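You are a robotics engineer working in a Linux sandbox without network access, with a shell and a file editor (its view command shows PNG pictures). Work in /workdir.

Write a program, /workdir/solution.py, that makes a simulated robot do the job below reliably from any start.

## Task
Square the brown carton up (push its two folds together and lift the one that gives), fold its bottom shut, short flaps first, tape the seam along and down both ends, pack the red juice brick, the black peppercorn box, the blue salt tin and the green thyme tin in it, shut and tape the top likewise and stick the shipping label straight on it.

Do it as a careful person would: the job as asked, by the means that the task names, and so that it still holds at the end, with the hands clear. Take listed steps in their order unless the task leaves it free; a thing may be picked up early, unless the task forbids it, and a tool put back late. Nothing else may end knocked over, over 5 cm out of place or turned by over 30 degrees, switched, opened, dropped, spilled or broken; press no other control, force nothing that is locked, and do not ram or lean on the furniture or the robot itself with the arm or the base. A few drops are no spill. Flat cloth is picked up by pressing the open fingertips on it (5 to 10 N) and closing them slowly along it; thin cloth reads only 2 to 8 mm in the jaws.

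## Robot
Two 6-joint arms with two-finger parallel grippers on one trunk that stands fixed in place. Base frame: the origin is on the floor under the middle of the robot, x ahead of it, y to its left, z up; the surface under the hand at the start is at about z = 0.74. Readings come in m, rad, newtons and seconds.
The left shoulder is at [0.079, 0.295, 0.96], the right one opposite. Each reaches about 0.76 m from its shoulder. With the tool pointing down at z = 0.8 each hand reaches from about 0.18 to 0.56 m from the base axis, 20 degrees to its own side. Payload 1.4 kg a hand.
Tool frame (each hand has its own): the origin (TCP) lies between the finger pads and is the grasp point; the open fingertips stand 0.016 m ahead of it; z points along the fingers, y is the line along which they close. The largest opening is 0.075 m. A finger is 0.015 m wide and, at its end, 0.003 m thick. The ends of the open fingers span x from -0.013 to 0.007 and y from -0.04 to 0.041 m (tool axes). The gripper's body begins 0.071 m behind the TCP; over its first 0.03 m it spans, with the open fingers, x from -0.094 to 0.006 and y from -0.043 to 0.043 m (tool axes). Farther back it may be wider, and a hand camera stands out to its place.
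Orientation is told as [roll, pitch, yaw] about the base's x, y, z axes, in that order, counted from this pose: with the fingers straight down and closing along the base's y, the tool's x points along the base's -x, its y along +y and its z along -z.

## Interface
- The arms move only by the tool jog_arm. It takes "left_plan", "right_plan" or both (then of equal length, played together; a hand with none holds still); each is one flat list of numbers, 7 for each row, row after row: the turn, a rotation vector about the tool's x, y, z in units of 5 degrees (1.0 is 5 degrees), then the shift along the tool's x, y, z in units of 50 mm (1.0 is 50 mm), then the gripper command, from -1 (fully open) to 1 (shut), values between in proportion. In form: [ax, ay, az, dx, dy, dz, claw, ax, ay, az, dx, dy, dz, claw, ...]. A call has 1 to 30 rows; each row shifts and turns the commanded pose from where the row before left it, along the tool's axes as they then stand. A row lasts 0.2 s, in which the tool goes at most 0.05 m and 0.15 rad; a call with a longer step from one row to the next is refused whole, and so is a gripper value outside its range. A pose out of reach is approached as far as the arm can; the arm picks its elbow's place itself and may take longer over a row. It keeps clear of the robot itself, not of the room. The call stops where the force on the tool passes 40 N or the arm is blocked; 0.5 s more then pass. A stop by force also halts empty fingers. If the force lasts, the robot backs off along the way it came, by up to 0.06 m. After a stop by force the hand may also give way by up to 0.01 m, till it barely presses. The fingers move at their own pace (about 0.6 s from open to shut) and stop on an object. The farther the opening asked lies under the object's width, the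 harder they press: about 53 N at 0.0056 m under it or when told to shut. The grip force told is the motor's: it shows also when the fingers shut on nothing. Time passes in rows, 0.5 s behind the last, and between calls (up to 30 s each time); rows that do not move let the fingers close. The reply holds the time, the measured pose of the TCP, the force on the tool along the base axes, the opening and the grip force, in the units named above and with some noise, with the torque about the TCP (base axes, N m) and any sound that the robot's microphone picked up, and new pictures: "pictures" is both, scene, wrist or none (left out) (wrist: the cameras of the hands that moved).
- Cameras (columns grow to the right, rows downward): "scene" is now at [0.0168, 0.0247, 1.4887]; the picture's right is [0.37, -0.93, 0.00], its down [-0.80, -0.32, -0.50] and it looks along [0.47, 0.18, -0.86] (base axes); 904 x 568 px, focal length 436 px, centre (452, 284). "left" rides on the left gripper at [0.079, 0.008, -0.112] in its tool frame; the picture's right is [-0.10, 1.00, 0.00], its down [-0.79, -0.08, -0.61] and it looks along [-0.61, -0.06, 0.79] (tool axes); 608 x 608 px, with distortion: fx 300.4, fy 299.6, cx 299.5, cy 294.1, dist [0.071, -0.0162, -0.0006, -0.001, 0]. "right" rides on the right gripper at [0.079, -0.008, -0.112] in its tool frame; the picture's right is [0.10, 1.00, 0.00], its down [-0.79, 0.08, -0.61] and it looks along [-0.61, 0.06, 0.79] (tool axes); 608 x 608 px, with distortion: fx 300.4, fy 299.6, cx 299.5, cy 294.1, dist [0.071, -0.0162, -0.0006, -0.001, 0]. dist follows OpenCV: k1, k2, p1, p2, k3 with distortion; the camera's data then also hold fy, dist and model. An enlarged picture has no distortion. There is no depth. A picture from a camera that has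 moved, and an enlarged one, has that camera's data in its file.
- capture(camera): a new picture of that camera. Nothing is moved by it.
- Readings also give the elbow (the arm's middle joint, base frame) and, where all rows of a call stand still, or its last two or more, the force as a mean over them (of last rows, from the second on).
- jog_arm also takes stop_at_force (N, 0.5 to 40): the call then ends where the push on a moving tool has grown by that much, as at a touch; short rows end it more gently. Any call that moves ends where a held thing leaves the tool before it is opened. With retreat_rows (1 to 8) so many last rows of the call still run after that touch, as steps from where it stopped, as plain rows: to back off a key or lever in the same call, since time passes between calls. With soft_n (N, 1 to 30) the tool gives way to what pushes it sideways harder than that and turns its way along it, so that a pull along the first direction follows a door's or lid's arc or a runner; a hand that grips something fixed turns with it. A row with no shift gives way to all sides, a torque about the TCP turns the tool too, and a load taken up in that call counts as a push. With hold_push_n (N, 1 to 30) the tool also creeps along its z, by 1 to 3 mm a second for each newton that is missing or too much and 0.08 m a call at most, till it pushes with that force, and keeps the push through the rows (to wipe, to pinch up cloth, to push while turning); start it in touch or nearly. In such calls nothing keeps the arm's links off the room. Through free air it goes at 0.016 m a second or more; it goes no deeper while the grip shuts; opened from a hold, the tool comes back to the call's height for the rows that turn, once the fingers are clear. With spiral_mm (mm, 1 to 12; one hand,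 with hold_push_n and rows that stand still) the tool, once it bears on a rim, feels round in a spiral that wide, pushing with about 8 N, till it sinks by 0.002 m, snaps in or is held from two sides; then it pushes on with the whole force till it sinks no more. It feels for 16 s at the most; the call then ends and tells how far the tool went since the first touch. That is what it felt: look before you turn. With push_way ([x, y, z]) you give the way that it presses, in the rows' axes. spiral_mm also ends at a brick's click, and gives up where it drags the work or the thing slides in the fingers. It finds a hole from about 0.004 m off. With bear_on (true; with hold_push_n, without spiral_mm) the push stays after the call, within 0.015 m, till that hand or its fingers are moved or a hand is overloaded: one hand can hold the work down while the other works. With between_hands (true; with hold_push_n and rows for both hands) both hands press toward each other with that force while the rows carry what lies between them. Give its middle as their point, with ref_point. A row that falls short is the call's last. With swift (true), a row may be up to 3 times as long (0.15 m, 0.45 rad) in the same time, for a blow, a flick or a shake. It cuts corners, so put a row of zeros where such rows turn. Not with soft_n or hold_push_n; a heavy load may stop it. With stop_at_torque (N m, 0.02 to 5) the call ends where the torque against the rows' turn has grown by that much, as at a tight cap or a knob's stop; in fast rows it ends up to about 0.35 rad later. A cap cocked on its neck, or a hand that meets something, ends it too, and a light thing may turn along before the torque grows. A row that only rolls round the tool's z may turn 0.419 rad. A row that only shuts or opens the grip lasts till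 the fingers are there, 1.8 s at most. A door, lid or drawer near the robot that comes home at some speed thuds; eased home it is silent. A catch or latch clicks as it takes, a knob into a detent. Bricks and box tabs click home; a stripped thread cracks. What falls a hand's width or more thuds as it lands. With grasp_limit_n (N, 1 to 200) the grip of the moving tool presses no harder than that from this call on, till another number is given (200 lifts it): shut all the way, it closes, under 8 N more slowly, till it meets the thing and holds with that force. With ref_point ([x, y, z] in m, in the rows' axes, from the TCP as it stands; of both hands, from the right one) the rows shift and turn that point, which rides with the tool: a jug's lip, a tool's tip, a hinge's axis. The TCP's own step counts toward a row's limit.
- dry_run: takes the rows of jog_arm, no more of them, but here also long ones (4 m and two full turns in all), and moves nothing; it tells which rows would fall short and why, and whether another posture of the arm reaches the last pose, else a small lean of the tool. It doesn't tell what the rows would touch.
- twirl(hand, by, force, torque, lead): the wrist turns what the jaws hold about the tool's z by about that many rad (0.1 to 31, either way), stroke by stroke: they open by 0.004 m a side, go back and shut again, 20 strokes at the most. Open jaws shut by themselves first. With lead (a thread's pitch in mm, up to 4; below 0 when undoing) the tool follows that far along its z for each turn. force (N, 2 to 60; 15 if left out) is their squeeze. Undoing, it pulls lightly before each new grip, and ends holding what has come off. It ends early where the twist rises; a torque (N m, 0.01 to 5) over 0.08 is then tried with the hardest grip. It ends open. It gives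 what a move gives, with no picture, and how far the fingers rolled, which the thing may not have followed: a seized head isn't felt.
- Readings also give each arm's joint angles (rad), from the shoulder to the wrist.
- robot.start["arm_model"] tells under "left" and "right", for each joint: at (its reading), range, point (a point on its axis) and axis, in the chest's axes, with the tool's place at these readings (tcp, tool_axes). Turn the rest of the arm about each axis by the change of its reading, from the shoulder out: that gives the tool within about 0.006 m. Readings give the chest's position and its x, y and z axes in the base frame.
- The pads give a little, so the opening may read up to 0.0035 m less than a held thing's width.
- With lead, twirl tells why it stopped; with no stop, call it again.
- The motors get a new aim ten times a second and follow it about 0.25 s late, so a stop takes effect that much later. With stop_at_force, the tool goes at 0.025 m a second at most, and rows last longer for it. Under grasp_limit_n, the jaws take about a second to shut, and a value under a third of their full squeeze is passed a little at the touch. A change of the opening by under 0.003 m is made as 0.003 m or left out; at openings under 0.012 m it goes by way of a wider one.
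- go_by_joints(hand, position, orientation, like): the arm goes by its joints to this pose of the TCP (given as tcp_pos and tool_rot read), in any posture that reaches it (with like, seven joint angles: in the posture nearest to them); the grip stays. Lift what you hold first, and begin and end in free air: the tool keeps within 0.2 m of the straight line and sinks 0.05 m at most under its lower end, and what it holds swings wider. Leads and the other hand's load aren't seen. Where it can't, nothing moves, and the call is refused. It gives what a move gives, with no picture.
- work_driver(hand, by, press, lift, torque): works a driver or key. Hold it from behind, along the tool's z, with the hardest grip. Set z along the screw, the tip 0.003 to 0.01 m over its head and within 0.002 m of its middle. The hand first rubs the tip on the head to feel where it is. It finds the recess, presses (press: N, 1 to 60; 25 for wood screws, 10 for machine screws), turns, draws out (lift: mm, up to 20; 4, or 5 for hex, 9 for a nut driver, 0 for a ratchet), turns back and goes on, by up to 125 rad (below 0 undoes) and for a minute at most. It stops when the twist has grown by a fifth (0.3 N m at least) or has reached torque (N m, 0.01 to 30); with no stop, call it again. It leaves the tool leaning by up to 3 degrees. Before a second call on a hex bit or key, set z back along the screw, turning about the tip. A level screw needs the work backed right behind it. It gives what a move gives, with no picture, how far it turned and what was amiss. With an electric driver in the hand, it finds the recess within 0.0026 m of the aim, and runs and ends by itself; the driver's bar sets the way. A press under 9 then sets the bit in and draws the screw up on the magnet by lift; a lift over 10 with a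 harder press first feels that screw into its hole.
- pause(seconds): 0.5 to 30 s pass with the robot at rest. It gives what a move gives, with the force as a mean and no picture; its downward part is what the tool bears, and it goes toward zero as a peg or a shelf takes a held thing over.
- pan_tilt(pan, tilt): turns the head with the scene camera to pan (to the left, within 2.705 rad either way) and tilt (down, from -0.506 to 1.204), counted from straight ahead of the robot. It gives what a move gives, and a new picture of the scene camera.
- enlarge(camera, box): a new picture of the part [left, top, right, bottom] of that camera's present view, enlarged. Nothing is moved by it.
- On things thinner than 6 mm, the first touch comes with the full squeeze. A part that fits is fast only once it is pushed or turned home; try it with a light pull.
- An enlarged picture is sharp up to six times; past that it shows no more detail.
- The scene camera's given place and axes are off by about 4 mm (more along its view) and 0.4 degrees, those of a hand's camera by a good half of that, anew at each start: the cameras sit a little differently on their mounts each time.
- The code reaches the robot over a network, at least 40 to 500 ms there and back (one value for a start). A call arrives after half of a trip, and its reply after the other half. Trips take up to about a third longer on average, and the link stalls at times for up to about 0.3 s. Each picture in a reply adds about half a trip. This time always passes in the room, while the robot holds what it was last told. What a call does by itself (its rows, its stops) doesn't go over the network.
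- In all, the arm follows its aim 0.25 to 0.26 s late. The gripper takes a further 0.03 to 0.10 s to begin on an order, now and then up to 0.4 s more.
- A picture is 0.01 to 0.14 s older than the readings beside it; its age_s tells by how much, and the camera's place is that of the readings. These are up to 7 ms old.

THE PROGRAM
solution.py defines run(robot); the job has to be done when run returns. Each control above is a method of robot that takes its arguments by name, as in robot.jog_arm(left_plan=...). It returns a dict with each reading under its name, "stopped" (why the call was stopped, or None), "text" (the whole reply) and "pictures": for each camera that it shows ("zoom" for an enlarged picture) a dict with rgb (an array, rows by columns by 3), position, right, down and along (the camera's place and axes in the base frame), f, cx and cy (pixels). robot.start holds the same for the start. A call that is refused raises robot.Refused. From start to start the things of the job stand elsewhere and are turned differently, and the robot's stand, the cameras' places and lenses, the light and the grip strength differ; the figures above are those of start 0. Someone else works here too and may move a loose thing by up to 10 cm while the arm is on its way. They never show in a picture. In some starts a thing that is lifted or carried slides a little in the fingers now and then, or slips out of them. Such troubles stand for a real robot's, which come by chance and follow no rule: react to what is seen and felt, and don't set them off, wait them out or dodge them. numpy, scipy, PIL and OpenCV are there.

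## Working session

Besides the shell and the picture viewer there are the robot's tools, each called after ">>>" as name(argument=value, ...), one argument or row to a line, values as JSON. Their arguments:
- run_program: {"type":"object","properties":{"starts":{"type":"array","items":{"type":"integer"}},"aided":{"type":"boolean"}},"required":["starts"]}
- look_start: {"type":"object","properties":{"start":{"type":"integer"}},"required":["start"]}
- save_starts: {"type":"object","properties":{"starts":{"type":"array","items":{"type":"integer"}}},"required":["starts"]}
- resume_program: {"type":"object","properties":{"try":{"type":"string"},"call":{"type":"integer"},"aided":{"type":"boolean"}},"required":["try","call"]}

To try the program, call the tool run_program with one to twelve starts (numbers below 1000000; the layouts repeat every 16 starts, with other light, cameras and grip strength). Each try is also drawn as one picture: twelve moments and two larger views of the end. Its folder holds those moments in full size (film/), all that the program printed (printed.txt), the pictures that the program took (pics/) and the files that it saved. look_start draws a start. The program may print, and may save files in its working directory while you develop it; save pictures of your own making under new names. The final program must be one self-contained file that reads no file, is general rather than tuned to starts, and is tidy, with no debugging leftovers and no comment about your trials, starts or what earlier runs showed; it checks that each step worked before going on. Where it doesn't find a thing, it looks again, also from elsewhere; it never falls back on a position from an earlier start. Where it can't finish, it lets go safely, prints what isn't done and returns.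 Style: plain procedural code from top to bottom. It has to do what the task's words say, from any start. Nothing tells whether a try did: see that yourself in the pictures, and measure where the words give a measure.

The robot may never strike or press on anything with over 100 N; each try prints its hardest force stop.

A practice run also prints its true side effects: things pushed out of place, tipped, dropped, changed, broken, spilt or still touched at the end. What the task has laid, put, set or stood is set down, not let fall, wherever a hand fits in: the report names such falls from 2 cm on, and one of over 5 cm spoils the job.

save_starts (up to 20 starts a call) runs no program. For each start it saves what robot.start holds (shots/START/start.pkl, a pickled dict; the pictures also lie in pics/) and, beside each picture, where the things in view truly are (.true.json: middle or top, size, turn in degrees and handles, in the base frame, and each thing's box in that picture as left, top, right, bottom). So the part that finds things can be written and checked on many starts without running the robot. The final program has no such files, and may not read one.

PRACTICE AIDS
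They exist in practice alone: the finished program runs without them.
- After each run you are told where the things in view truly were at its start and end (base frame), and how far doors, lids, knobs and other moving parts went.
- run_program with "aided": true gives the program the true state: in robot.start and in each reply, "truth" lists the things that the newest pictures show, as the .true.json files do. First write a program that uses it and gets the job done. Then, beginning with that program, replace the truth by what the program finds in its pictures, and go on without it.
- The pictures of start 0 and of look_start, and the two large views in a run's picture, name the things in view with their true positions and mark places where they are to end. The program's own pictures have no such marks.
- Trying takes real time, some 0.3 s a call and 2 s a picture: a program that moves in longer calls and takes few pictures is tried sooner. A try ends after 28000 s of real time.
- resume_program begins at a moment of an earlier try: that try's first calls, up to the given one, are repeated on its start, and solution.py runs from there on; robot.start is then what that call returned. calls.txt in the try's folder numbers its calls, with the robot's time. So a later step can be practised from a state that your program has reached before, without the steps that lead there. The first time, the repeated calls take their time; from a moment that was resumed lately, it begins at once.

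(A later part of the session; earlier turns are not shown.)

>>> run_program(
  starts=[82,88,89,96,97,98,99,100,101,102,104,105],
  aided=true,
)

```text
start 82: the program ran to its end; ended at 583 s after 325 calls; force stops 0; side effects: none; picture: runs/117_start82/film.png
truly, at the start (base frame, m): brown carton middle [0.368, -0.245, 0.742], turned -166.0 degrees; red juice brick middle [0.421, -0.031, 0.758], turned -65.0 degrees; brown carton inside top [0.357, -0.199, 0.818], turned -166.0 degrees; black peppercorn box middle [0.576, -0.089, 0.755], turned -54.0 degrees; blue salt tin middle [0.504, -0.121, 0.76], turned 34.0 degrees; green thyme tin middle [0.653, -0.038, 0.759], turned 104.0 degrees; shipping label middle [0.627, -0.218, 0.815], turned -128.0 degrees; brown carton back wall middle [0.222, -0.28, 0.751], turned to 178.0 degrees (shut 90.0, open 0.0); brown carton back top flap middle [0.243, -0.369, 0.751], turned to 0.0 degrees (shut 90.0, open 0.0); brown carton front bottom flap middle [0.346, -0.156, 0.742], turned to 0.0 degrees (shut 90.0, open 0.0); brown carton back bottom flap middle [0.2, -0.191, 0.751], turned to 0.0 degrees (shut 90.0, open 0.0); brown carton left bottom flap middle [0.376, -0.153, 0.748], turned to 0.0 degrees (shut 90.0, open 0.0); brown carton right bottom flap middle [0.172, -0.202, 0.744], turned to -0.0 degrees (shut 90.0, open 0.0); brown carton left wall middle [0.397, -0.238, 0.748], turned to 2.0 degrees (shut 90.0, open 0.0); brown carton front top flap middle [0.389, -0.334, 0.742], turned to 0.0 degrees (shut 90.0, open 0.0); brown carton left top flap middle [0.417, -0.323, 0.748], turned to 0.0 degrees (shut 90.0, open 0.0)
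truly, at the end (base frame, m): brown carton middle [0.368, -0.245, 0.742], turned -166.0 degrees; red juice brick middle [0.33, -0.534, 0.758], turned 139.0 degrees; brown carton inside top [0.357, -0.199, 0.818], turned -166.0 degrees; black peppercorn box middle [0.519, 0.124, 0.755], turned 14.0 degrees; blue salt tin middle [0.28, -0.762, 0.76], turned 9.0 degrees; green thyme tin middle [0.066, -0.598, 0.759], turned 35.0 degrees; shipping label middle [0.662, -0.222, 0.815], turned -129.0 degrees; brown carton back top flap middle [0.243, -0.369, 0.751], turned to 0.0 degrees (shut 90.0, open 0.0); brown carton front top flap middle [0.389, -0.334, 0.742], turned to 0.0 degrees (shut 90.0, open 0.0); brown carton left top flap middle [0.417, -0.323, 0.748], turned to 0.0 degrees (shut 90.0, open 0.0); brown carton back wall middle [0.222, -0.28, 0.751], turned to 178.0 degrees (shut 90.0, open 0.0); brown carton left wall middle [0.397, -0.238, 0.748], turned to 2.0 degrees (shut 90.0, open 0.0); leaflet middle [0.539, -0.583, 0.873], turned -138.0 degrees; red tape gun middle [0.162, -0.557, 0.769], turned -44.0 degrees
truly, parts that move: brown carton back wall turns from 90 (shut) to 0 (open) degrees: 178 at the start, 178 to 178 on the way, 178 at the end; brown carton back top flap turns from 90 (shut) to 0 (open) degrees: 0 at the start, 0 to 0 on the way, 0 at the end; brown carton front bottom flap turns from 90 (shut) to 0 (open) degrees: 0 at the start, 0 to 0 on the way, 0 at the end; brown carton back bottom flap turns from 90 (shut) to 0 (open) degrees: 0 at the start, 0 to 0 on the way, 0 at the end; brown carton left bottom flap turns from 90 (shut) to 0 (open) degrees: 0 at the start, 0 to 0 on the way, 0 at the end; brown carton right bottom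 flap turns from 90 (shut) to 0 (open) degrees: -0 at the start, -0 to -0 on the way, -0 at the end; brown carton left wall turns from 90 (shut) to 0 (open) degrees: 2 at the start, 2 to 2 on the way, 2 at the end; brown carton front top flap turns from 90 (shut) to 0 (open) degrees: 0 at the start, 0 to 0 on the way, 0 at the end
Stopped, as the label's feeder does not slide. Not done: making room, squaring the carton up, standing it bottom up, folding the bottom, taping the bottom, turning the carton over, packing, folding the top, taping the top, putting the gun back, putting the feeder back, sticking the label on.

start 88: the program ran to its end; ended at 798 s after 435 calls; force stops 0; side effects: none; picture: runs/117_start88/film.png
truly, at the start (base frame, m): brown carton middle [0.251, -0.18, 0.742], turned -135.0 degrees; red juice brick middle [0.415, -0.086, 0.758], turned 83.0 degrees; brown carton inside top [0.218, -0.147, 0.818], turned -135.0 degrees; black peppercorn box middle [0.42, 0.15, 0.755], turned -49.0 degrees; blue salt tin middle [0.529, -0.017, 0.76], turned 35.0 degrees; green thyme tin middle [0.366, -0.004, 0.759], turned -91.0 degrees; shipping label middle [0.495, -0.142, 0.815], turned -135.0 degrees; brown carton front top flap middle [0.316, -0.245, 0.742], turned to 0.0 degrees (shut 90.0, open 0.0); brown carton left top flap middle [0.334, -0.221, 0.748], turned to 0.0 degrees (shut 90.0, open 0.0); brown carton back top flap middle [0.21, -0.351, 0.751], turned to 0.0 degrees (shut 90.0, open 0.0); brown carton left wall middle [0.272, -0.159, 0.748], turned to 2.0 degrees (shut 90.0, open 0.0); brown carton back wall middle [0.145, -0.286, 0.751], turned to 178.0 degrees (shut 90.0, open 0.0); brown carton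 left bottom flap middle [0.21, -0.097, 0.748], turned to 0.0 degrees (shut 90.0, open 0.0); brown carton front bottom flap middle [0.186, -0.116, 0.742], turned to 0.0 degrees (shut 90.0, open 0.0); brown carton back bottom flap middle [0.08, -0.222, 0.751], turned to 0.0 degrees (shut 90.0, open 0.0); label feeder middle [0.513, -0.16, 0.777], turned -135.0 degrees
truly, at the end (base frame, m): brown carton middle [0.251, -0.18, 0.742], turned -135.0 degrees; red juice brick middle [0.184, -0.709, 0.758], turned -107.0 degrees; brown carton inside top [0.218, -0.147, 0.818], turned -135.0 degrees; black peppercorn box middle [0.254, -0.706, 0.755], turned 81.0 degrees; blue salt tin middle [0.256, -0.812, 0.76], turned -14.0 degrees; green thyme tin middle [0.204, -0.553, 0.759], turned -151.0 degrees; shipping label middle [0.282, -0.428, 0.815], turned -134.0 degrees; label feeder middle [0.301, -0.446, 0.777], turned -134.0 degrees; leaflet middle [0.455, -0.533, 0.873], turned -135.0 degrees; brown carton back top flap middle [0.21, -0.351, 0.751], turned to 0.0 degrees (shut 90.0, open 0.0); brown carton front top flap middle [0.316, -0.245, 0.742], turned to 0.0 degrees (shut 90.0, open 0.0); brown carton left top flap middle [0.334, -0.221, 0.748], turned to 0.0 degrees (shut 90.0, open 0.0); brown carton back wall middle [0.145, -0.286, 0.751], turned to 178.0 degrees (shut 90.0, open 0.0)
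truly, parts that move: brown carton front top flap turns from 90 (shut) to 0 (open) degrees: 0 at the start, 0 to 0 on the way, 0 at the end; brown carton left top flap turns from 90 (shut) to 0 (open) degrees: 0 at the start, 0 to 0 on the way, 0 at the end; brown carton back top flap turns from 90 (shut) to 0 (open) degrees: 0 at the start, 0 to 0 on the way, 0 at the end; brown carton left wall turns from 90 (shut) to 0 (open) degrees: 2 at the start, 2 to 2 on the way, 2 at the end; brown carton back wall turns from 90 (shut) to 0 (open) degrees: 178 at the start, 178 to 178 on the way, 178 at the end; brown carton left bottom flap turns from 90 (shut) to 0 (open) degrees: 0 at the start, 0 to 0 on the way, 0 at the end; brown carton front bottom flap turns from 90 (shut) to 0 (open) degrees: 0 at the start, 0 to 0 on the way, 0 at the end; brown carton back bottom flap turns from 90 (shut) to 0 (open) degrees: 0 at the start, 0 to 0 on the way, 0 at the end
Stopped, as the hand does not get down on the gun. Not done: making room, squaring the carton up, standing it bottom up, folding the bottom, taping the bottom, turning the carton over, packing, folding the top, taping the top, putting the gun back, putting the feeder back, sticking the label on.

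start 89: the program ran to its end; ended at 704 s after 430 calls; force stops 0; side effects: none; picture: runs/117_start89/film.png
truly, at the start (base frame, m): brown carton middle [0.251, -0.18, 0.742], turned -135.0 degrees; red juice brick middle [0.53, 0.056, 0.758], turned -106.0 degrees; brown carton inside top [0.218, -0.147, 0.818], turned -135.0 degrees; black peppercorn box middle [0.285, 0.013, 0.755], turned 167.0 degrees; blue salt tin middle [0.408, 0.167, 0.76], turned 38.0 degrees; green thyme tin middle [0.431, -0.234, 0.759], turned 127.0 degrees; shipping label middle [0.495, -0.142, 0.815], turned -135.0 degrees; brown carton left bottom flap middle [0.21, -0.097, 0.748], turned to 0.0 degrees (shut 90.0, open 0.0); brown carton front top flap middle [0.316, -0.245, 0.742], turned to 0.0 degrees (shut 90.0, open 0.0); brown carton left top flap middle [0.334, -0.221, 0.748], turned to 0.0 degrees (shut 90.0, open 0.0); brown carton back top flap middle [0.21, -0.351, 0.751], turned to 0.0 degrees (shut 90.0, open 0.0); brown carton front bottom flap middle [0.186, -0.116, 0.742], turned to 0.0 degrees (shut 90.0, open 0.0); brown carton left wall middle [0.272, -0.159, 0.748], turned to 2.0 degrees (shut 90.0, open 0.0); brown carton back wall middle [0.145, -0.286, 0.751], turned to 178.0 degrees (shut 90.0, open 0.0); leaflet middle [0.455, -0.533, 0.873], turned -135.0 degrees; label feeder middle [0.513, -0.16, 0.777], turned -135.0 degrees
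truly, at the end (base frame, m): brown carton middle [0.251, -0.18, 0.742], turned -135.0 degrees; red juice brick middle [0.61, -0.286, 0.758], turned 134.0 degrees; brown carton inside top [0.218, -0.147, 0.818], turned -135.0 degrees; black peppercorn box middle [0.184, -0.674, 0.755], turned 74.0 degrees; blue salt tin middle [0.2, -0.547, 0.76], turned -37.0 degrees; green thyme tin middle [0.237, -0.761, 0.759], turned -84.0 degrees; shipping label middle [0.295, -0.441, 0.815], turned -133.0 degrees; label feeder middle [0.314, -0.458, 0.777], turned -133.0 degrees; leaflet middle [0.46, -0.543, 0.873], turned -135.0 degrees; brown carton back top flap middle [0.21, -0.351, 0.751], turned to 0.0 degrees (shut 90.0, open 0.0); brown carton front top flap middle [0.316, -0.245, 0.742], turned to 0.0 degrees (shut 90.0, open 0.0); brown carton left top flap middle [0.334, -0.221, 0.748], turned to 0.0 degrees (shut 90.0, open 0.0); brown carton back wall middle [0.145, -0.286, 0.751], turned to 178.0 degrees (shut 90.0, open 0.0)
truly, parts that move: brown carton left bottom flap turns from 90 (shut) to 0 (open) degrees: 0 at the start, 0 to 0 on the way, 0 at the end; brown carton front top flap turns from 90 (shut) to 0 (open) degrees: 0 at the start, 0 to 0 on the way, 0 at the end; brown carton left top flap turns from 90 (shut) to 0 (open) degrees: 0 at the start, 0 to 0 on the way, 0 at the end; brown carton back top flap turns from 90 (shut) to 0 (open) degrees: 0 at the start, 0 to 0 on the way, 0 at the end; brown carton front bottom flap turns from 90 (shut) to 0 (open) degrees: 0 at the start, 0 to 0 on the way, 0 at the end; brown carton left wall turns from 90 (shut) to 0 (open) degrees: 2 at the start, 2 to 2 on the way, 2 at the end; brown carton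 back wall turns from 90 (shut) to 0 (open) degrees: 178 at the start, 178 to 178 on the way, 178 at the end; brown carton back bottom flap turns from 90 (shut) to 0 (open) degrees: 0 at the start, 0 to 0 on the way, 0 at the end
Stopped, as the hand does not get down on the gun. Not done: making room, squaring the carton up, standing it bottom up, folding the bottom, taping the bottom, turning the carton over, packing, folding the top, taping the top, putting the gun back, putting the feeder back, sticking the label on.

start 96: the program ran to its end; ended at 1509 s after 937 calls; force stops 0; side effects: none; picture: runs/117_start96/film.png
truly, at the start (base frame, m): brown carton middle [0.449, -0.025, 0.742], turned -124.0 degrees; red juice brick middle [0.367, 0.168, 0.758], turned -97.0 degrees; brown carton inside top [0.41, 0.001, 0.818], turned -124.0 degrees; black peppercorn box middle [0.488, 0.368, 0.755], turned 29.0 degrees; blue salt tin middle [0.378, 0.344, 0.76], turned 135.0 degrees; green thyme tin middle [0.45, 0.18, 0.759], turned -50.0 degrees; shipping label middle [0.592, 0.208, 0.815], turned -95.0 degrees; brown carton back bottom flap middle [0.289, -0.098, 0.751], turned to 0.0 degrees (shut 90.0, open 0.0); brown carton right bottom flap middle [0.276, -0.125, 0.744], turned to -0.0 degrees (shut 90.0, open 0.0); brown carton front bottom flap middle [0.373, 0.026, 0.742], turned to 0.0 degrees (shut 90.0, open 0.0); brown carton left bottom flap middle [0.394, 0.049, 0.748], turned to 0.0 degrees (shut 90.0, open 0.0); brown carton back wall middle [0.365, -0.149, 0.751], turned to 178.0 degrees (shut 90.0, open 0.0); brown carton left wall middle [0.466, 0.0, 0.748], turned to 2.0 degrees (shut 90.0, open 0.0);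 brown carton back top flap middle [0.441, -0.2, 0.751], turned to 0.0 degrees (shut 90.0, open 0.0); brown carton front top flap middle [0.525, -0.076, 0.742], turned to 0.0 degrees (shut 90.0, open 0.0); brown carton left top flap middle [0.538, -0.049, 0.748], turned to 0.0 degrees (shut 90.0, open 0.0)
truly, at the end (base frame, m): brown carton middle [0.464, 0.024, 0.795], turned -21.0 degrees; blue salt tin middle [0.467, -0.017, 0.766], turned 114.0 degrees; green thyme tin middle [0.443, -0.083, 0.765], turned -63.0 degrees; shipping label middle [0.592, 0.208, 0.815], turned -95.0 degrees; brown carton back top flap middle [0.418, -0.095, 0.876], turned to 42.6 degrees (shut 90.0, open 0.0); purple shallot pot middle [0.3, -0.57, 0.76], turned 90.0 degrees; blue thyme pot middle [0.375, -0.57, 0.76], turned 90.0 degrees; red tape gun middle [0.523, -0.425, 0.779], turned 48.0 degrees
truly, parts that move: brown carton back bottom flap turns from 90 (shut) to 0 (open) degrees: 0 at the start, -88.6 to 90.3 on the way, 90 at the end; brown carton right bottom flap turns from 90 (shut) to 0 (open) degrees: -0 at the start, -0 to 97.8 on the way, 89.7 at the end; brown carton front bottom flap turns from 90 (shut) to 0 (open) degrees: 0 at the start, -2.1 to 90.3 on the way, 90 at the end; brown carton left bottom flap turns from 90 (shut) to 0 (open) degrees: 0 at the start, 0 to 104 on the way, 89.7 at the end; brown carton back wall turns from 90 (shut) to 0 (open) degrees: 178 at the start, 45 to 178 on the way, 90.2 at the end; brown carton left wall turns from 90 (shut) to 0 (open) degrees: 2 at the start, 2 to 135 on the way, 89.8 at the end; brown carton back top flap turns from 90 (shut) to 0 (open) degrees: 0 at the start, -3 to 77.7 on the way, 42.6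 at the end; brown carton front top flap turns from 90 (shut) to 0 (open) degrees: 0 at the start, -97.1 to 90.3 on the way, 45.7 at the end
Stopped, as the gun does not lie as it did. Not done: taping the top, putting the gun back, putting the feeder back, sticking the label on.

start 97: the program ran to its end; ended at 1512 s after 905 calls; force stops 0; side effects: none; picture: runs/117_start97/film.png
truly, at the start (base frame, m): brown carton middle [0.413, 0.04, 0.742], turned -105.0 degrees; red juice brick middle [0.348, 0.387, 0.758], turned 56.0 degrees; brown carton inside top [0.368, 0.052, 0.818], turned -105.0 degrees; black peppercorn box middle [0.453, 0.229, 0.755], turned -18.0 degrees; blue salt tin middle [0.536, 0.399, 0.76], turned -25.0 degrees; green thyme tin middle [0.343, 0.261, 0.759], turned 39.0 degrees; shipping label middle [0.557, 0.246, 0.815], turned -96.0 degrees; brown carton back bottom flap middle [0.286, -0.081, 0.751], turned to 0.0 degrees (shut 90.0, open 0.0); brown carton front bottom flap middle [0.325, 0.064, 0.742], turned to 0.0 degrees (shut 90.0, open 0.0); brown carton left bottom flap middle [0.337, 0.092, 0.748], turned to 0.0 degrees (shut 90.0, open 0.0); brown carton back wall middle [0.375, -0.105, 0.751], turned to 178.0 degrees (shut 90.0, open 0.0); brown carton left wall middle [0.421, 0.069, 0.748], turned to 2.0 degrees (shut 90.0, open 0.0); brown carton back top flap middle [0.463, -0.128, 0.751], turned to 0.0 degrees (shut 90.0, open 0.0); brown carton front top flap middle [0.502, 0.017, 0.742], turned to 0.0 degrees (shut 90.0, open 0.0); brown carton left top flap middle [0.506, 0.047, 0.748], turned to 0.0 degrees (shut 90.0, open 0.0); label feeder middle [0.583, 0.243, 0.777],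 turned -96.0 degrees
truly, at the end (base frame, m): brown carton middle [0.47, 0.031, 0.795], turned -29.0 degrees; green thyme tin middle [0.45, -0.079, 0.766], turned 13.0 degrees; shipping label middle [0.46, -0.016, 0.85], turned -118.0 degrees; red tape gun middle [0.415, -0.326, 0.769], turned 11.0 degrees; purple shallot pot middle [0.3, -0.52, 0.76], turned 90.0 degrees; blue thyme pot middle [0.375, -0.52, 0.76], turned 90.0 degrees
truly, parts that move: brown carton back bottom flap turns from 90 (shut) to 0 (open) degrees: 0 at the start, -88.3 to 90.3 on the way, 90 at the end; brown carton front bottom flap turns from 90 (shut) to 0 (open) degrees: 0 at the start, -1.9 to 90.3 on the way, 90 at the end; brown carton left bottom flap turns from 90 (shut) to 0 (open) degrees: 0 at the start, -0.4 to 102.3 on the way, 89.7 at the end; brown carton back wall turns from 90 (shut) to 0 (open) degrees: 178 at the start, 45 to 178 on the way, 90.3 at the end; brown carton left wall turns from 90 (shut) to 0 (open) degrees: 2 at the start, 2 to 135 on the way, 89.7 at the end; brown carton back top flap turns from 90 (shut) to 0 (open) degrees: 0 at the start, -1.1 to 90.3 on the way, 90.2 at the end; brown carton front top flap turns from 90 (shut) to 0 (open) degrees: 0 at the start, -93.7 to 90.3 on the way, 90.2 at the end; brown carton left top flap turns from 90 (shut) to 0 (open) degrees: 0 at the start, -108.6 to 107.3 on the way, 89.9 at the end

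start 98: the program ran to its end; ended at 588 s after 340 calls; force stops 0; side effects: none; picture: runs/117_start98/film.png
truly, at the start (base frame, m): brown carton middle [0.368, -0.245, 0.742], turned -166.0 degrees; red juice brick middle [0.421, -0.031, 0.758], turned -65.0 degrees; brown carton inside top [0.357, -0.199, 0.818], turned -166.0 degrees; black peppercorn box middle [0.576, -0.089, 0.755], turned -54.0 degrees; blue salt tin middle [0.504, -0.121, 0.76], turned 34.0 degrees; green thyme tin middle [0.653, -0.038, 0.759], turned 104.0 degrees; shipping label middle [0.627, -0.218, 0.815], turned -128.0 degrees; brown carton back wall middle [0.222, -0.28, 0.751], turned to 178.0 degrees (shut 90.0, open 0.0); brown carton back top flap middle [0.243, -0.369, 0.751], turned to 0.0 degrees (shut 90.0, open 0.0); brown carton back bottom flap middle [0.2, -0.191, 0.751], turned to 0.0 degrees (shut 90.0, open 0.0); brown carton front bottom flap middle [0.346, -0.156, 0.742], turned to 0.0 degrees (shut 90.0, open 0.0); brown carton left bottom flap middle [0.376, -0.153, 0.748], turned to 0.0 degrees (shut 90.0, open 0.0); brown carton right bottom flap middle [0.172, -0.202, 0.744], turned to -0.0 degrees (shut 90.0, open 0.0); brown carton left wall middle [0.397, -0.238, 0.748], turned to 2.0 degrees (shut 90.0, open 0.0); brown carton front top flap middle [0.389, -0.334, 0.742], turned to 0.0 degrees (shut 90.0, open 0.0); brown carton left top flap middle [0.417, -0.323, 0.748], turned to 0.0 degrees (shut 90.0, open 0.0)
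truly, at the end (base frame, m): brown carton middle [0.368, -0.245, 0.742], turned -166.0 degrees; red juice brick middle [0.33, -0.538, 0.758], turned -42.0 degrees; brown carton inside top [0.357, -0.199, 0.818], turned -166.0 degrees; black peppercorn box middle [0.121, -0.647, 0.755], turned -32.0 degrees; blue salt tin middle [0.279, -0.765, 0.76], turned 9.0 degrees; shipping label middle [0.659, -0.219, 0.815], turned -126.0 degrees; brown carton back top flap middle [0.243, -0.369, 0.751], turned to 0.0 degrees (shut 90.0, open 0.0); brown carton front top flap middle [0.389, -0.334, 0.742], turned to 0.0 degrees (shut 90.0, open 0.0); brown carton left top flap middle [0.417, -0.323, 0.748], turned to 0.0 degrees (shut 90.0, open 0.0); brown carton back wall middle [0.222, -0.28, 0.751], turned to 178.0 degrees (shut 90.0, open 0.0); brown carton left wall middle [0.397, -0.238, 0.748], turned to 2.0 degrees (shut 90.0, open 0.0); leaflet middle [0.539, -0.584, 0.873], turned -138.0 degrees
truly, parts that move: brown carton back wall turns from 90 (shut) to 0 (open) degrees: 178 at the start, 178 to 178 on the way, 178 at the end; brown carton back top flap turns from 90 (shut) to 0 (open) degrees: 0 at the start, 0 to 0 on the way, 0 at the end; brown carton back bottom flap turns from 90 (shut) to 0 (open) degrees: 0 at the start, 0 to 0 on the way, 0 at the end; brown carton front bottom flap turns from 90 (shut) to 0 (open) degrees: 0 at the start, 0 to 0 on the way, 0 at the end; brown carton left bottom flap turns from 90 (shut) to 0 (open) degrees: 0 at the start, 0 to 0 on the way, 0 at the end; brown carton right bottom flap turns from 90 (shut) to 0 (open) degrees: -0 at the start, -0 to -0 on the way, -0 at the end; brown carton left wall turns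 from 90 (shut) to 0 (open) degrees: 2 at the start, 2 to 2 on the way, 2 at the end; brown carton front top flap turns from 90 (shut) to 0 (open) degrees: 0 at the start, 0 to 0 on the way, 0 at the end
Stopped, as the label's feeder does not slide. Not done: making room, squaring the carton up, standing it bottom up, folding the bottom, taping the bottom, turning the carton over, packing, folding the top, taping the top, putting the gun back, putting the feeder back, sticking the label on.

start 99: the program ran to its end; ended at 1938 s after 956 calls; force stops 0; side effects: none; picture: runs/117_start99/film.png
truly, at the start (base frame, m): brown carton middle [0.394, -0.03, 0.742], turned 7.0 degrees; red juice brick middle [0.422, 0.218, 0.758], turned 29.0 degrees; brown carton inside top [0.399, -0.077, 0.818], turned 7.0 degrees; black peppercorn box middle [0.312, 0.229, 0.755], turned -145.0 degrees; blue salt tin middle [0.491, 0.33, 0.76], turned -139.0 degrees; green thyme tin middle [0.337, 0.319, 0.759], turned -91.0 degrees; shipping label middle [0.535, 0.189, 0.815], turned -89.0 degrees; brown carton left top flap middle [0.354, 0.053, 0.748], turned to 0.0 degrees (shut 90.0, open 0.0); brown carton left wall middle [0.364, -0.034, 0.748], turned to 2.0 degrees (shut 90.0, open 0.0); brown carton left bottom flap middle [0.374, -0.121, 0.748], turned to 0.0 degrees (shut 90.0, open 0.0); brown carton front top flap middle [0.383, 0.06, 0.742], turned to 0.0 degrees (shut 90.0, open 0.0); brown carton front bottom flap middle [0.404, -0.121, 0.742], turned to 0.0 degrees (shut 90.0, open 0.0); label feeder middle [0.561, 0.189, 0.777], turned -89.0 degrees; brown carton back top flap middle [0.532, 0.078, 0.751], turned to 0.0 degrees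 (shut 90.0, open 0.0); red tape gun middle [0.455, -0.279, 0.769], turned 5.0 degrees; brown carton back wall middle [0.543, -0.013, 0.751], turned to 178.0 degrees (shut 90.0, open 0.0)
truly, at the end (base frame, m): brown carton middle [0.492, 0.036, 0.795], turned -32.0 degrees; green thyme tin middle [0.471, -0.077, 0.766], turned -126.0 degrees; shipping label middle [0.48, -0.015, 0.85], turned -122.0 degrees; red tape gun middle [0.449, -0.28, 0.769], turned 7.0 degrees; purple shallot pot middle [0.3, -0.57, 0.76], turned 90.0 degrees
truly, parts that move: brown carton left top flap turns from 90 (shut) to 0 (open) degrees: 0 at the start, -108.9 to 109.3 on the way, 89.9 at the end; brown carton left wall turns from 90 (shut) to 0 (open) degrees: 2 at the start, 2 to 135 on the way, 87.4 at the end; brown carton left bottom flap turns from 90 (shut) to 0 (open) degrees: 0 at the start, -0.1 to 103.9 on the way, 89.7 at the end; brown carton front top flap turns from 90 (shut) to 0 (open) degrees: 0 at the start, -95.2 to 90.3 on the way, 90.2 at the end; brown carton front bottom flap turns from 90 (shut) to 0 (open) degrees: 0 at the start, -3.2 to 90.3 on the way, 90 at the end; brown carton back top flap turns from 90 (shut) to 0 (open) degrees: 0 at the start, -4.1 to 90.3 on the way, 90.2 at the end; brown carton back wall turns from 90 (shut) to 0 (open) degrees: 178 at the start, 45 to 178 on the way, 92.6 at the end; brown carton back bottom flap turns from 90 (shut) to 0 (open) degrees: 0 at the start, -86.3 to 90.3 on the way, 90 at the end

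start 100: the program ran to its end; ended at 1501 s after 952 calls; force stops 0; side effects: none; picture: runs/117_start100/film.png
truly, at the start (base frame, m): brown carton middle [0.459, 0.059, 0.742], turned -111.0 degrees; red juice brick middle [0.337, 0.388, 0.758], turned 155.0 degrees; brown carton inside top [0.415, 0.075, 0.818], turned -111.0 degrees; black peppercorn box middle [0.408, 0.307, 0.755], turned 179.0 degrees; blue salt tin middle [0.515, 0.23, 0.76], turned -92.0 degrees; green thyme tin middle [0.543, 0.374, 0.759], turned 81.0 degrees; shipping label middle [0.619, 0.225, 0.815], turned -108.0 degrees; brown carton back bottom flap middle [0.32, -0.049, 0.751], turned to 0.0 degrees (shut 90.0, open 0.0); brown carton back wall middle [0.406, -0.081, 0.751], turned to 178.0 degrees (shut 90.0, open 0.0); brown carton front bottom flap middle [0.374, 0.091, 0.742], turned to 0.0 degrees (shut 90.0, open 0.0); brown carton left bottom flap middle [0.389, 0.118, 0.748], turned to 0.0 degrees (shut 90.0, open 0.0); brown carton back top flap middle [0.491, -0.114, 0.751], turned to 0.0 degrees (shut 90.0, open 0.0); brown carton left wall middle [0.47, 0.087, 0.748], turned to 2.0 degrees (shut 90.0, open 0.0); brown carton front top flap middle [0.545, 0.026, 0.742], turned to 0.0 degrees (shut 90.0, open 0.0); brown carton left top flap middle [0.552, 0.055, 0.748], turned to 0.0 degrees (shut 90.0, open 0.0); label feeder middle [0.644, 0.217, 0.777], turned -108.0 degrees
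truly, at the end (base frame, m): brown carton middle [0.483, 0.038, 0.795], turned -34.0 degrees; green thyme tin middle [0.461, -0.073, 0.766], turned 44.0 degrees; shipping label middle [0.47, -0.01, 0.851], turned -123.0 degrees; purple shallot pot middle [0.35, -0.52, 0.76], turned 90.0 degrees; blue thyme pot middle [0.425, -0.52, 0.76], turned 90.0 degrees; red tape gun middle [0.477, -0.294, 0.769], turned 14.0 degrees; green chives pot middle [0.35, -0.595, 0.76], turned 90.0 degrees
truly, parts that move: brown carton back bottom flap turns from 90 (shut) to 0 (open) degrees: 0 at the start, -87.6 to 90.3 on the way, 90 at the end; brown carton back wall turns from 90 (shut) to 0 (open) degrees: 178 at the start, 45 to 178 on the way, 91.6 at the end; brown carton front bottom flap turns from 90 (shut) to 0 (open) degrees: 0 at the start, -2.5 to 90.3 on the way, 90 at the end; brown carton left bottom flap turns from 90 (shut) to 0 (open) degrees: 0 at the start, -0.9 to 103.9 on the way, 89.7 at the end; brown carton back top flap turns from 90 (shut) to 0 (open) degrees: 0 at the start, -3.2 to 90.3 on the way, 90.2 at the end; brown carton left wall turns from 90 (shut) to 0 (open) degrees: 2 at the start, 2 to 135 on the way, 88.4 at the end; brown carton front top flap turns from 90 (shut) to 0 (open) degrees: 0 at the start, -93.7 to 90.3 on the way, 90.2 at the end; brown carton left top flap turns from 90 (shut) to 0 (open) degrees: 0 at the start, -114.7 to 107.8 on the way, 89.9 at the end

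start 101: the program ran to its end; ended at 1622 s after 1001 calls; force stops 1, the hardest at 40 N; side effects: none; picture: runs/117_start101/film.png
truly, at the start (base frame, m): brown carton middle [0.355, 0.0, 0.742], turned -90.0 degrees; red juice brick middle [0.269, 0.156, 0.758], turned -179.0 degrees; brown carton inside top [0.308, 0.0, 0.818], turned -90.0 degrees; black peppercorn box middle [0.411, 0.278, 0.755], turned 103.0 degrees; blue salt tin middle [0.408, 0.142, 0.76], turned 12.0 degrees; green thyme tin middle [0.258, 0.366, 0.759], turned -17.0 degrees; shipping label middle [0.5, 0.2, 0.815], turned -90.0 degrees; brown carton front bottom flap middle [0.264, 0.0, 0.742], turned to 0.0 degrees (shut 90.0, open 0.0); brown carton left bottom flap middle [0.268, 0.03, 0.748], turned to 0.0 degrees (shut 90.0, open 0.0); brown carton back bottom flap middle [0.264, -0.15, 0.751], turned to 0.0 degrees (shut 90.0, open 0.0); brown carton left wall middle [0.355, 0.03, 0.748], turned to 2.0 degrees (shut 90.0, open 0.0); brown carton back wall middle [0.355, -0.15, 0.751], turned to 178.0 degrees (shut 90.0, open 0.0); brown carton left top flap middle [0.442, 0.03, 0.748], turned to 0.0 degrees (shut 90.0, open 0.0); brown carton front top flap middle [0.446, 0.0, 0.742], turned to 0.0 degrees (shut 90.0, open 0.0); brown carton back top flap middle [0.446, -0.15, 0.751], turned to 0.0 degrees (shut 90.0, open 0.0); label feeder middle [0.526, 0.2, 0.777], turned -90.0 degrees
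truly, at the end (base frame, m): brown carton middle [0.401, -0.098, 0.795], turned 147.0 degrees; green thyme tin middle [0.454, -0.08, 0.766], turned -157.0 degrees; shipping label middle [0.466, -0.017, 0.85], turned -123.0 degrees; red tape gun middle [0.405, -0.383, 0.769], turned 12.0 degrees; blue thyme pot middle [0.325, -0.57, 0.76], turned 90.0 degrees; purple shallot pot middle [0.25, -0.57, 0.76], turned 90.0 degrees
truly, parts that move: brown carton front bottom flap turns from 90 (shut) to 0 (open) degrees: 0 at the start, -2.3 to 90.3 on the way, 90 at the end; brown carton left bottom flap turns from 90 (shut) to 0 (open) degrees: 0 at the start, -0.1 to 103.4 on the way, 89.7 at the end; brown carton back bottom flap turns from 90 (shut) to 0 (open) degrees: 0 at the start, -90.5 to 90.3 on the way, 90 at the end; brown carton left wall turns from 90 (shut) to 0 (open) degrees: 2 at the start, 2 to 135 on the way, 89.7 at the end; brown carton back wall turns from 90 (shut) to 0 (open) degrees: 178 at the start, 45 to 178 on the way, 90.3 at the end; brown carton left top flap turns from 90 (shut) to 0 (open) degrees: 0 at the start, -4.9 to 96.2 on the way, 89.9 at the end; brown carton front top flap turns from 90 (shut) to 0 (open) degrees: 0 at the start, -0.6 to 90.3 on the way, 90.2 at the end; brown carton back top flap turns from 90 (shut) to 0 (open) degrees: 0 at the start, -94.2 to 90.3 on the way, 90.2 at the end

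start 102: the program ran to its end; ended at 1414 s after 954 calls; force stops 1, the hardest at 40 N; side effects: none; picture: runs/117_start102/film.png
truly, at the start (base frame, m): brown carton middle [0.505, 0.1, 0.742], turned -90.0 degrees; red juice brick middle [0.398, 0.269, 0.758], turned 2.0 degrees; brown carton inside top [0.458, 0.1, 0.818], turned -90.0 degrees; black peppercorn box middle [0.41, 0.37, 0.755], turned 0.0 degrees; blue salt tin middle [0.594, 0.443, 0.76], turned -133.0 degrees; green thyme tin middle [0.488, 0.39, 0.759], turned -179.0 degrees; shipping label middle [0.65, 0.3, 0.815], turned -90.0 degrees; brown carton back bottom flap middle [0.414, -0.05, 0.751], turned to 0.0 degrees (shut 90.0, open 0.0); brown carton right bottom flap middle [0.418, -0.08, 0.744], turned to -0.0 degrees (shut 90.0, open 0.0); brown carton front bottom flap middle [0.414, 0.1, 0.742], turned to 0.0 degrees (shut 90.0, open 0.0); brown carton left bottom flap middle [0.418, 0.13, 0.748], turned to 0.0 degrees (shut 90.0, open 0.0); brown carton back wall middle [0.505, -0.05, 0.751], turned to 178.0 degrees (shut 90.0, open 0.0); brown carton left wall middle [0.505, 0.13, 0.748], turned to 2.0 degrees (shut 90.0, open 0.0); brown carton back top flap middle [0.596, -0.05, 0.751], turned to 0.0 degrees (shut 90.0, open 0.0); brown carton front top flap middle [0.596, 0.1, 0.742], turned to 0.0 degrees (shut 90.0, open 0.0); brown carton left top flap middle [0.592, 0.13, 0.748], turned to 0.0 degrees (shut 90.0, open 0.0)
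truly, at the end (base frame, m): brown carton middle [0.475, 0.046, 0.795], turned -28.0 degrees; green thyme tin middle [0.447, -0.057, 0.765], turned 144.0 degrees; shipping label middle [0.469, -0.005, 0.851], turned -118.0 degrees; purple shallot pot middle [0.4, -0.47, 0.76], turned 90.0 degrees; blue thyme pot middle [0.475, -0.47, 0.76], turned 90.0 degrees; green chives pot middle [0.4, -0.545, 0.76], turned 90.0 degrees
truly, parts that move: brown carton back bottom flap turns from 90 (shut) to 0 (open) degrees: 0 at the start, -85.1 to 90.3 on the way, 90 at the end; brown carton right bottom flap turns from 90 (shut) to 0 (open) degrees: -0 at the start, -0 to 96.9 on the way, 89.7 at the end; brown carton front bottom flap turns from 90 (shut) to 0 (open) degrees: 0 at the start, -4.9 to 90.3 on the way, 90 at the end; brown carton left bottom flap turns from 90 (shut) to 0 (open) degrees: 0 at the start, -0.1 to 100.7 on the way, 89.7 at the end; brown carton back wall turns from 90 (shut) to 0 (open) degrees: 178 at the start, 45 to 178 on the way, 92.4 at the end; brown carton left wall turns from 90 (shut) to 0 (open) degrees: 2 at the start, 2 to 135 on the way, 87.6 at the end; brown carton back top flap turns from 90 (shut) to 0 (open) degrees: 0 at the start, -3.1 to 90.3 on the way, 90.2 at the end; brown carton front top flap turns from 90 (shut) to 0 (open) degrees: 0 at the start, -97 to 90.3 on the way, 90.2 at the end

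start 104: the program ran to its end; ended at 735 s after 418 calls; force stops 0; side effects: none; picture: runs/117_start104/film.png
truly, at the start (base frame, m): brown carton middle [0.251, -0.18, 0.742], turned -135.0 degrees; red juice brick middle [0.415, -0.086, 0.758], turned 83.0 degrees; brown carton inside top [0.218, -0.147, 0.818], turned -135.0 degrees; black peppercorn box middle [0.42, 0.15, 0.755], turned -49.0 degrees; blue salt tin middle [0.529, -0.017, 0.76], turned 35.0 degrees; green thyme tin middle [0.366, -0.004, 0.759], turned -91.0 degrees; shipping label middle [0.495, -0.142, 0.815], turned -135.0 degrees; brown carton left top flap middle [0.334, -0.221, 0.748], turned to 0.0 degrees (shut 90.0, open 0.0); brown carton front top flap middle [0.316, -0.245, 0.742], turned to 0.0 degrees (shut 90.0, open 0.0); brown carton left wall middle [0.272, -0.159, 0.748], turned to 2.0 degrees (shut 90.0, open 0.0); label feeder middle [0.513, -0.16, 0.777], turned -135.0 degrees; brown carton left bottom flap middle [0.21, -0.097, 0.748], turned to 0.0 degrees (shut 90.0, open 0.0); brown carton front bottom flap middle [0.186, -0.116, 0.742], turned to 0.0 degrees (shut 90.0, open 0.0); brown carton back top flap middle [0.21, -0.351, 0.751], turned to 0.0 degrees (shut 90.0, open 0.0); brown carton back wall middle [0.145, -0.286, 0.751], turned to 178.0 degrees (shut 90.0, open 0.0); leaflet middle [0.455, -0.533, 0.873], turned -135.0 degrees
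truly, at the end (base frame, m): brown carton middle [0.251, -0.18, 0.742], turned -135.0 degrees; red juice brick middle [0.203, -0.695, 0.758], turned -105.0 degrees; brown carton inside top [0.218, -0.147, 0.818], turned -135.0 degrees; black peppercorn box middle [0.419, 0.152, 0.755], turned -56.0 degrees; blue salt tin middle [0.292, -0.779, 0.76], turned -10.0 degrees; green thyme tin middle [0.187, -0.572, 0.759], turned -156.0 degrees; shipping label middle [0.257, -0.461, 0.815], turned -132.0 degrees; label feeder middle [0.276, -0.478, 0.777], turned -132.0 degrees; leaflet middle [0.455, -0.533, 0.873], turned -135.0 degrees; brown carton back top flap middle [0.21, -0.351, 0.751], turned to 0.0 degrees (shut 90.0, open 0.0); brown carton front top flap middle [0.316, -0.245, 0.742], turned to 0.0 degrees (shut 90.0, open 0.0); brown carton left top flap middle [0.334, -0.221, 0.748], turned to 0.0 degrees (shut 90.0, open 0.0); brown carton back wall middle [0.145, -0.286, 0.751], turned to 178.0 degrees (shut 90.0, open 0.0)
truly, parts that move: brown carton left top flap turns from 90 (shut) to 0 (open) degrees: 0 at the start, 0 to 0 on the way, 0 at the end; brown carton front top flap turns from 90 (shut) to 0 (open) degrees: 0 at the start, 0 to 0 on the way, 0 at the end; brown carton left wall turns from 90 (shut) to 0 (open) degrees: 2 at the start, 2 to 2 on the way, 2 at the end; brown carton left bottom flap turns from 90 (shut) to 0 (open) degrees: 0 at the start, 0 to 0 on the way, 0 at the end; brown carton front bottom flap turns from 90 (shut) to 0 (open) degrees: 0 at the start, 0 to 0 on the way, 0 at the end; brown carton back top flap turns from 90 (shut) to 0 (open) degrees: 0 at the start, 0 to 0 on the way, 0 at the end; brown carton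 back wall turns from 90 (shut) to 0 (open) degrees: 178 at the start, 178 to 178 on the way, 178 at the end; brown carton back bottom flap turns from 90 (shut) to 0 (open) degrees: 0 at the start, 0 to 0 on the way, 0 at the end
Stopped, as the label's feeder does not slide. Not done: making room, squaring the carton up, standing it bottom up, folding the bottom, taping the bottom, turning the carton over, packing, folding the top, taping the top, putting the gun back, putting the feeder back, sticking the label on.

start 105: the program ran to its end; ended at 660 s after 408 calls; force stops 0; side effects: none; picture: runs/117_start105/film.png
truly, at the start (base frame, m): brown carton middle [0.251, -0.18, 0.742], turned -135.0 degrees; red juice brick middle [0.53, 0.056, 0.758], turned -106.0 degrees; brown carton inside top [0.218, -0.147, 0.818], turned -135.0 degrees; black peppercorn box middle [0.285, 0.013, 0.755], turned 167.0 degrees; blue salt tin middle [0.408, 0.168, 0.76], turned 38.0 degrees; green thyme tin middle [0.431, -0.234, 0.759], turned 127.0 degrees; shipping label middle [0.495, -0.141, 0.815], turned -135.0 degrees; brown carton left top flap middle [0.334, -0.221, 0.748], turned to 0.0 degrees (shut 90.0, open 0.0); brown carton front top flap middle [0.316, -0.245, 0.742], turned to 0.0 degrees (shut 90.0, open 0.0); brown carton left bottom flap middle [0.21, -0.097, 0.748], turned to 0.0 degrees (shut 90.0, open 0.0); brown carton left wall middle [0.272, -0.159, 0.748], turned to 2.0 degrees (shut 90.0, open 0.0); brown carton back top flap middle [0.21, -0.351, 0.751], turned to 0.0 degrees (shut 90.0, open 0.0); brown carton front bottom flap middle [0.186, -0.116, 0.742], turned to 0.0 degrees (shut 90.0, open 0.0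); brown carton back wall middle [0.145, -0.286, 0.751], turned to 178.0 degrees (shut 90.0, open 0.0); label feeder middle [0.513, -0.16, 0.777], turned -135.0 degrees; brown carton back bottom flap middle [0.08, -0.222, 0.751], turned to 0.0 degrees (shut 90.0, open 0.0)
truly, at the end (base frame, m): brown carton middle [0.251, -0.18, 0.742], turned -135.0 degrees; red juice brick middle [0.59, -0.305, 0.758], turned 132.0 degrees; brown carton inside top [0.218, -0.147, 0.818], turned -135.0 degrees; black peppercorn box middle [0.185, -0.568, 0.755], turned 149.0 degrees; blue salt tin middle [0.204, -0.691, 0.76], turned -52.0 degrees; green thyme tin middle [0.22, -0.78, 0.759], turned -104.0 degrees; shipping label middle [0.249, -0.464, 0.815], turned -133.0 degrees; label feeder middle [0.268, -0.482, 0.777], turned -133.0 degrees; leaflet middle [0.455, -0.533, 0.873], turned -135.0 degrees; brown carton back top flap middle [0.21, -0.351, 0.751], turned to 0.0 degrees (shut 90.0, open 0.0); brown carton front top flap middle [0.316, -0.245, 0.742], turned to 0.0 degrees (shut 90.0, open 0.0); brown carton left top flap middle [0.334, -0.221, 0.748], turned to 0.0 degrees (shut 90.0, open 0.0); brown carton back wall middle [0.145, -0.286, 0.751], turned to 178.0 degrees (shut 90.0, open 0.0)
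truly, parts that move: brown carton left top flap turns from 90 (shut) to 0 (open) degrees: 0 at the start, 0 to 0 on the way, 0 at the end; brown carton front top flap turns from 90 (shut) to 0 (open) degrees: 0 at the start, 0 to 0 on the way, 0 at the end; brown carton left bottom flap turns from 90 (shut) to 0 (open) degrees: 0 at the start, 0 to 0 on the way, 0 at the end; brown carton left wall turns from 90 (shut) to 0 (open) degrees: 2 at the start, 2 to 2 on the way, 2 at the end; brown carton back top flap turns from 90 (shut) to 0 (open) degrees: 0 at the start, 0 to 0 on the way, 0 at the end; brown carton front bottom flap turns from 90 (shut) to 0 (open) degrees: 0 at the start, 0 to 0 on the way, 0 at the end; brown carton back wall turns from 90 (shut) to 0 (open) degrees: 178 at the start, 178 to 178 on the way, 178 at the end; brown carton back bottom flap turns from 90 (shut) to 0 (open) degrees: 0 at the start, 0 to 0 on the way, 0 at the end
Stopped, as the hand does not get down on the gun. Not done: making room, squaring the carton up, standing it bottom up, folding the bottom, taping the bottom, turning the carton over, packing, folding the top, taping the top, putting the gun back, putting the feeder back, sticking the label on.
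```

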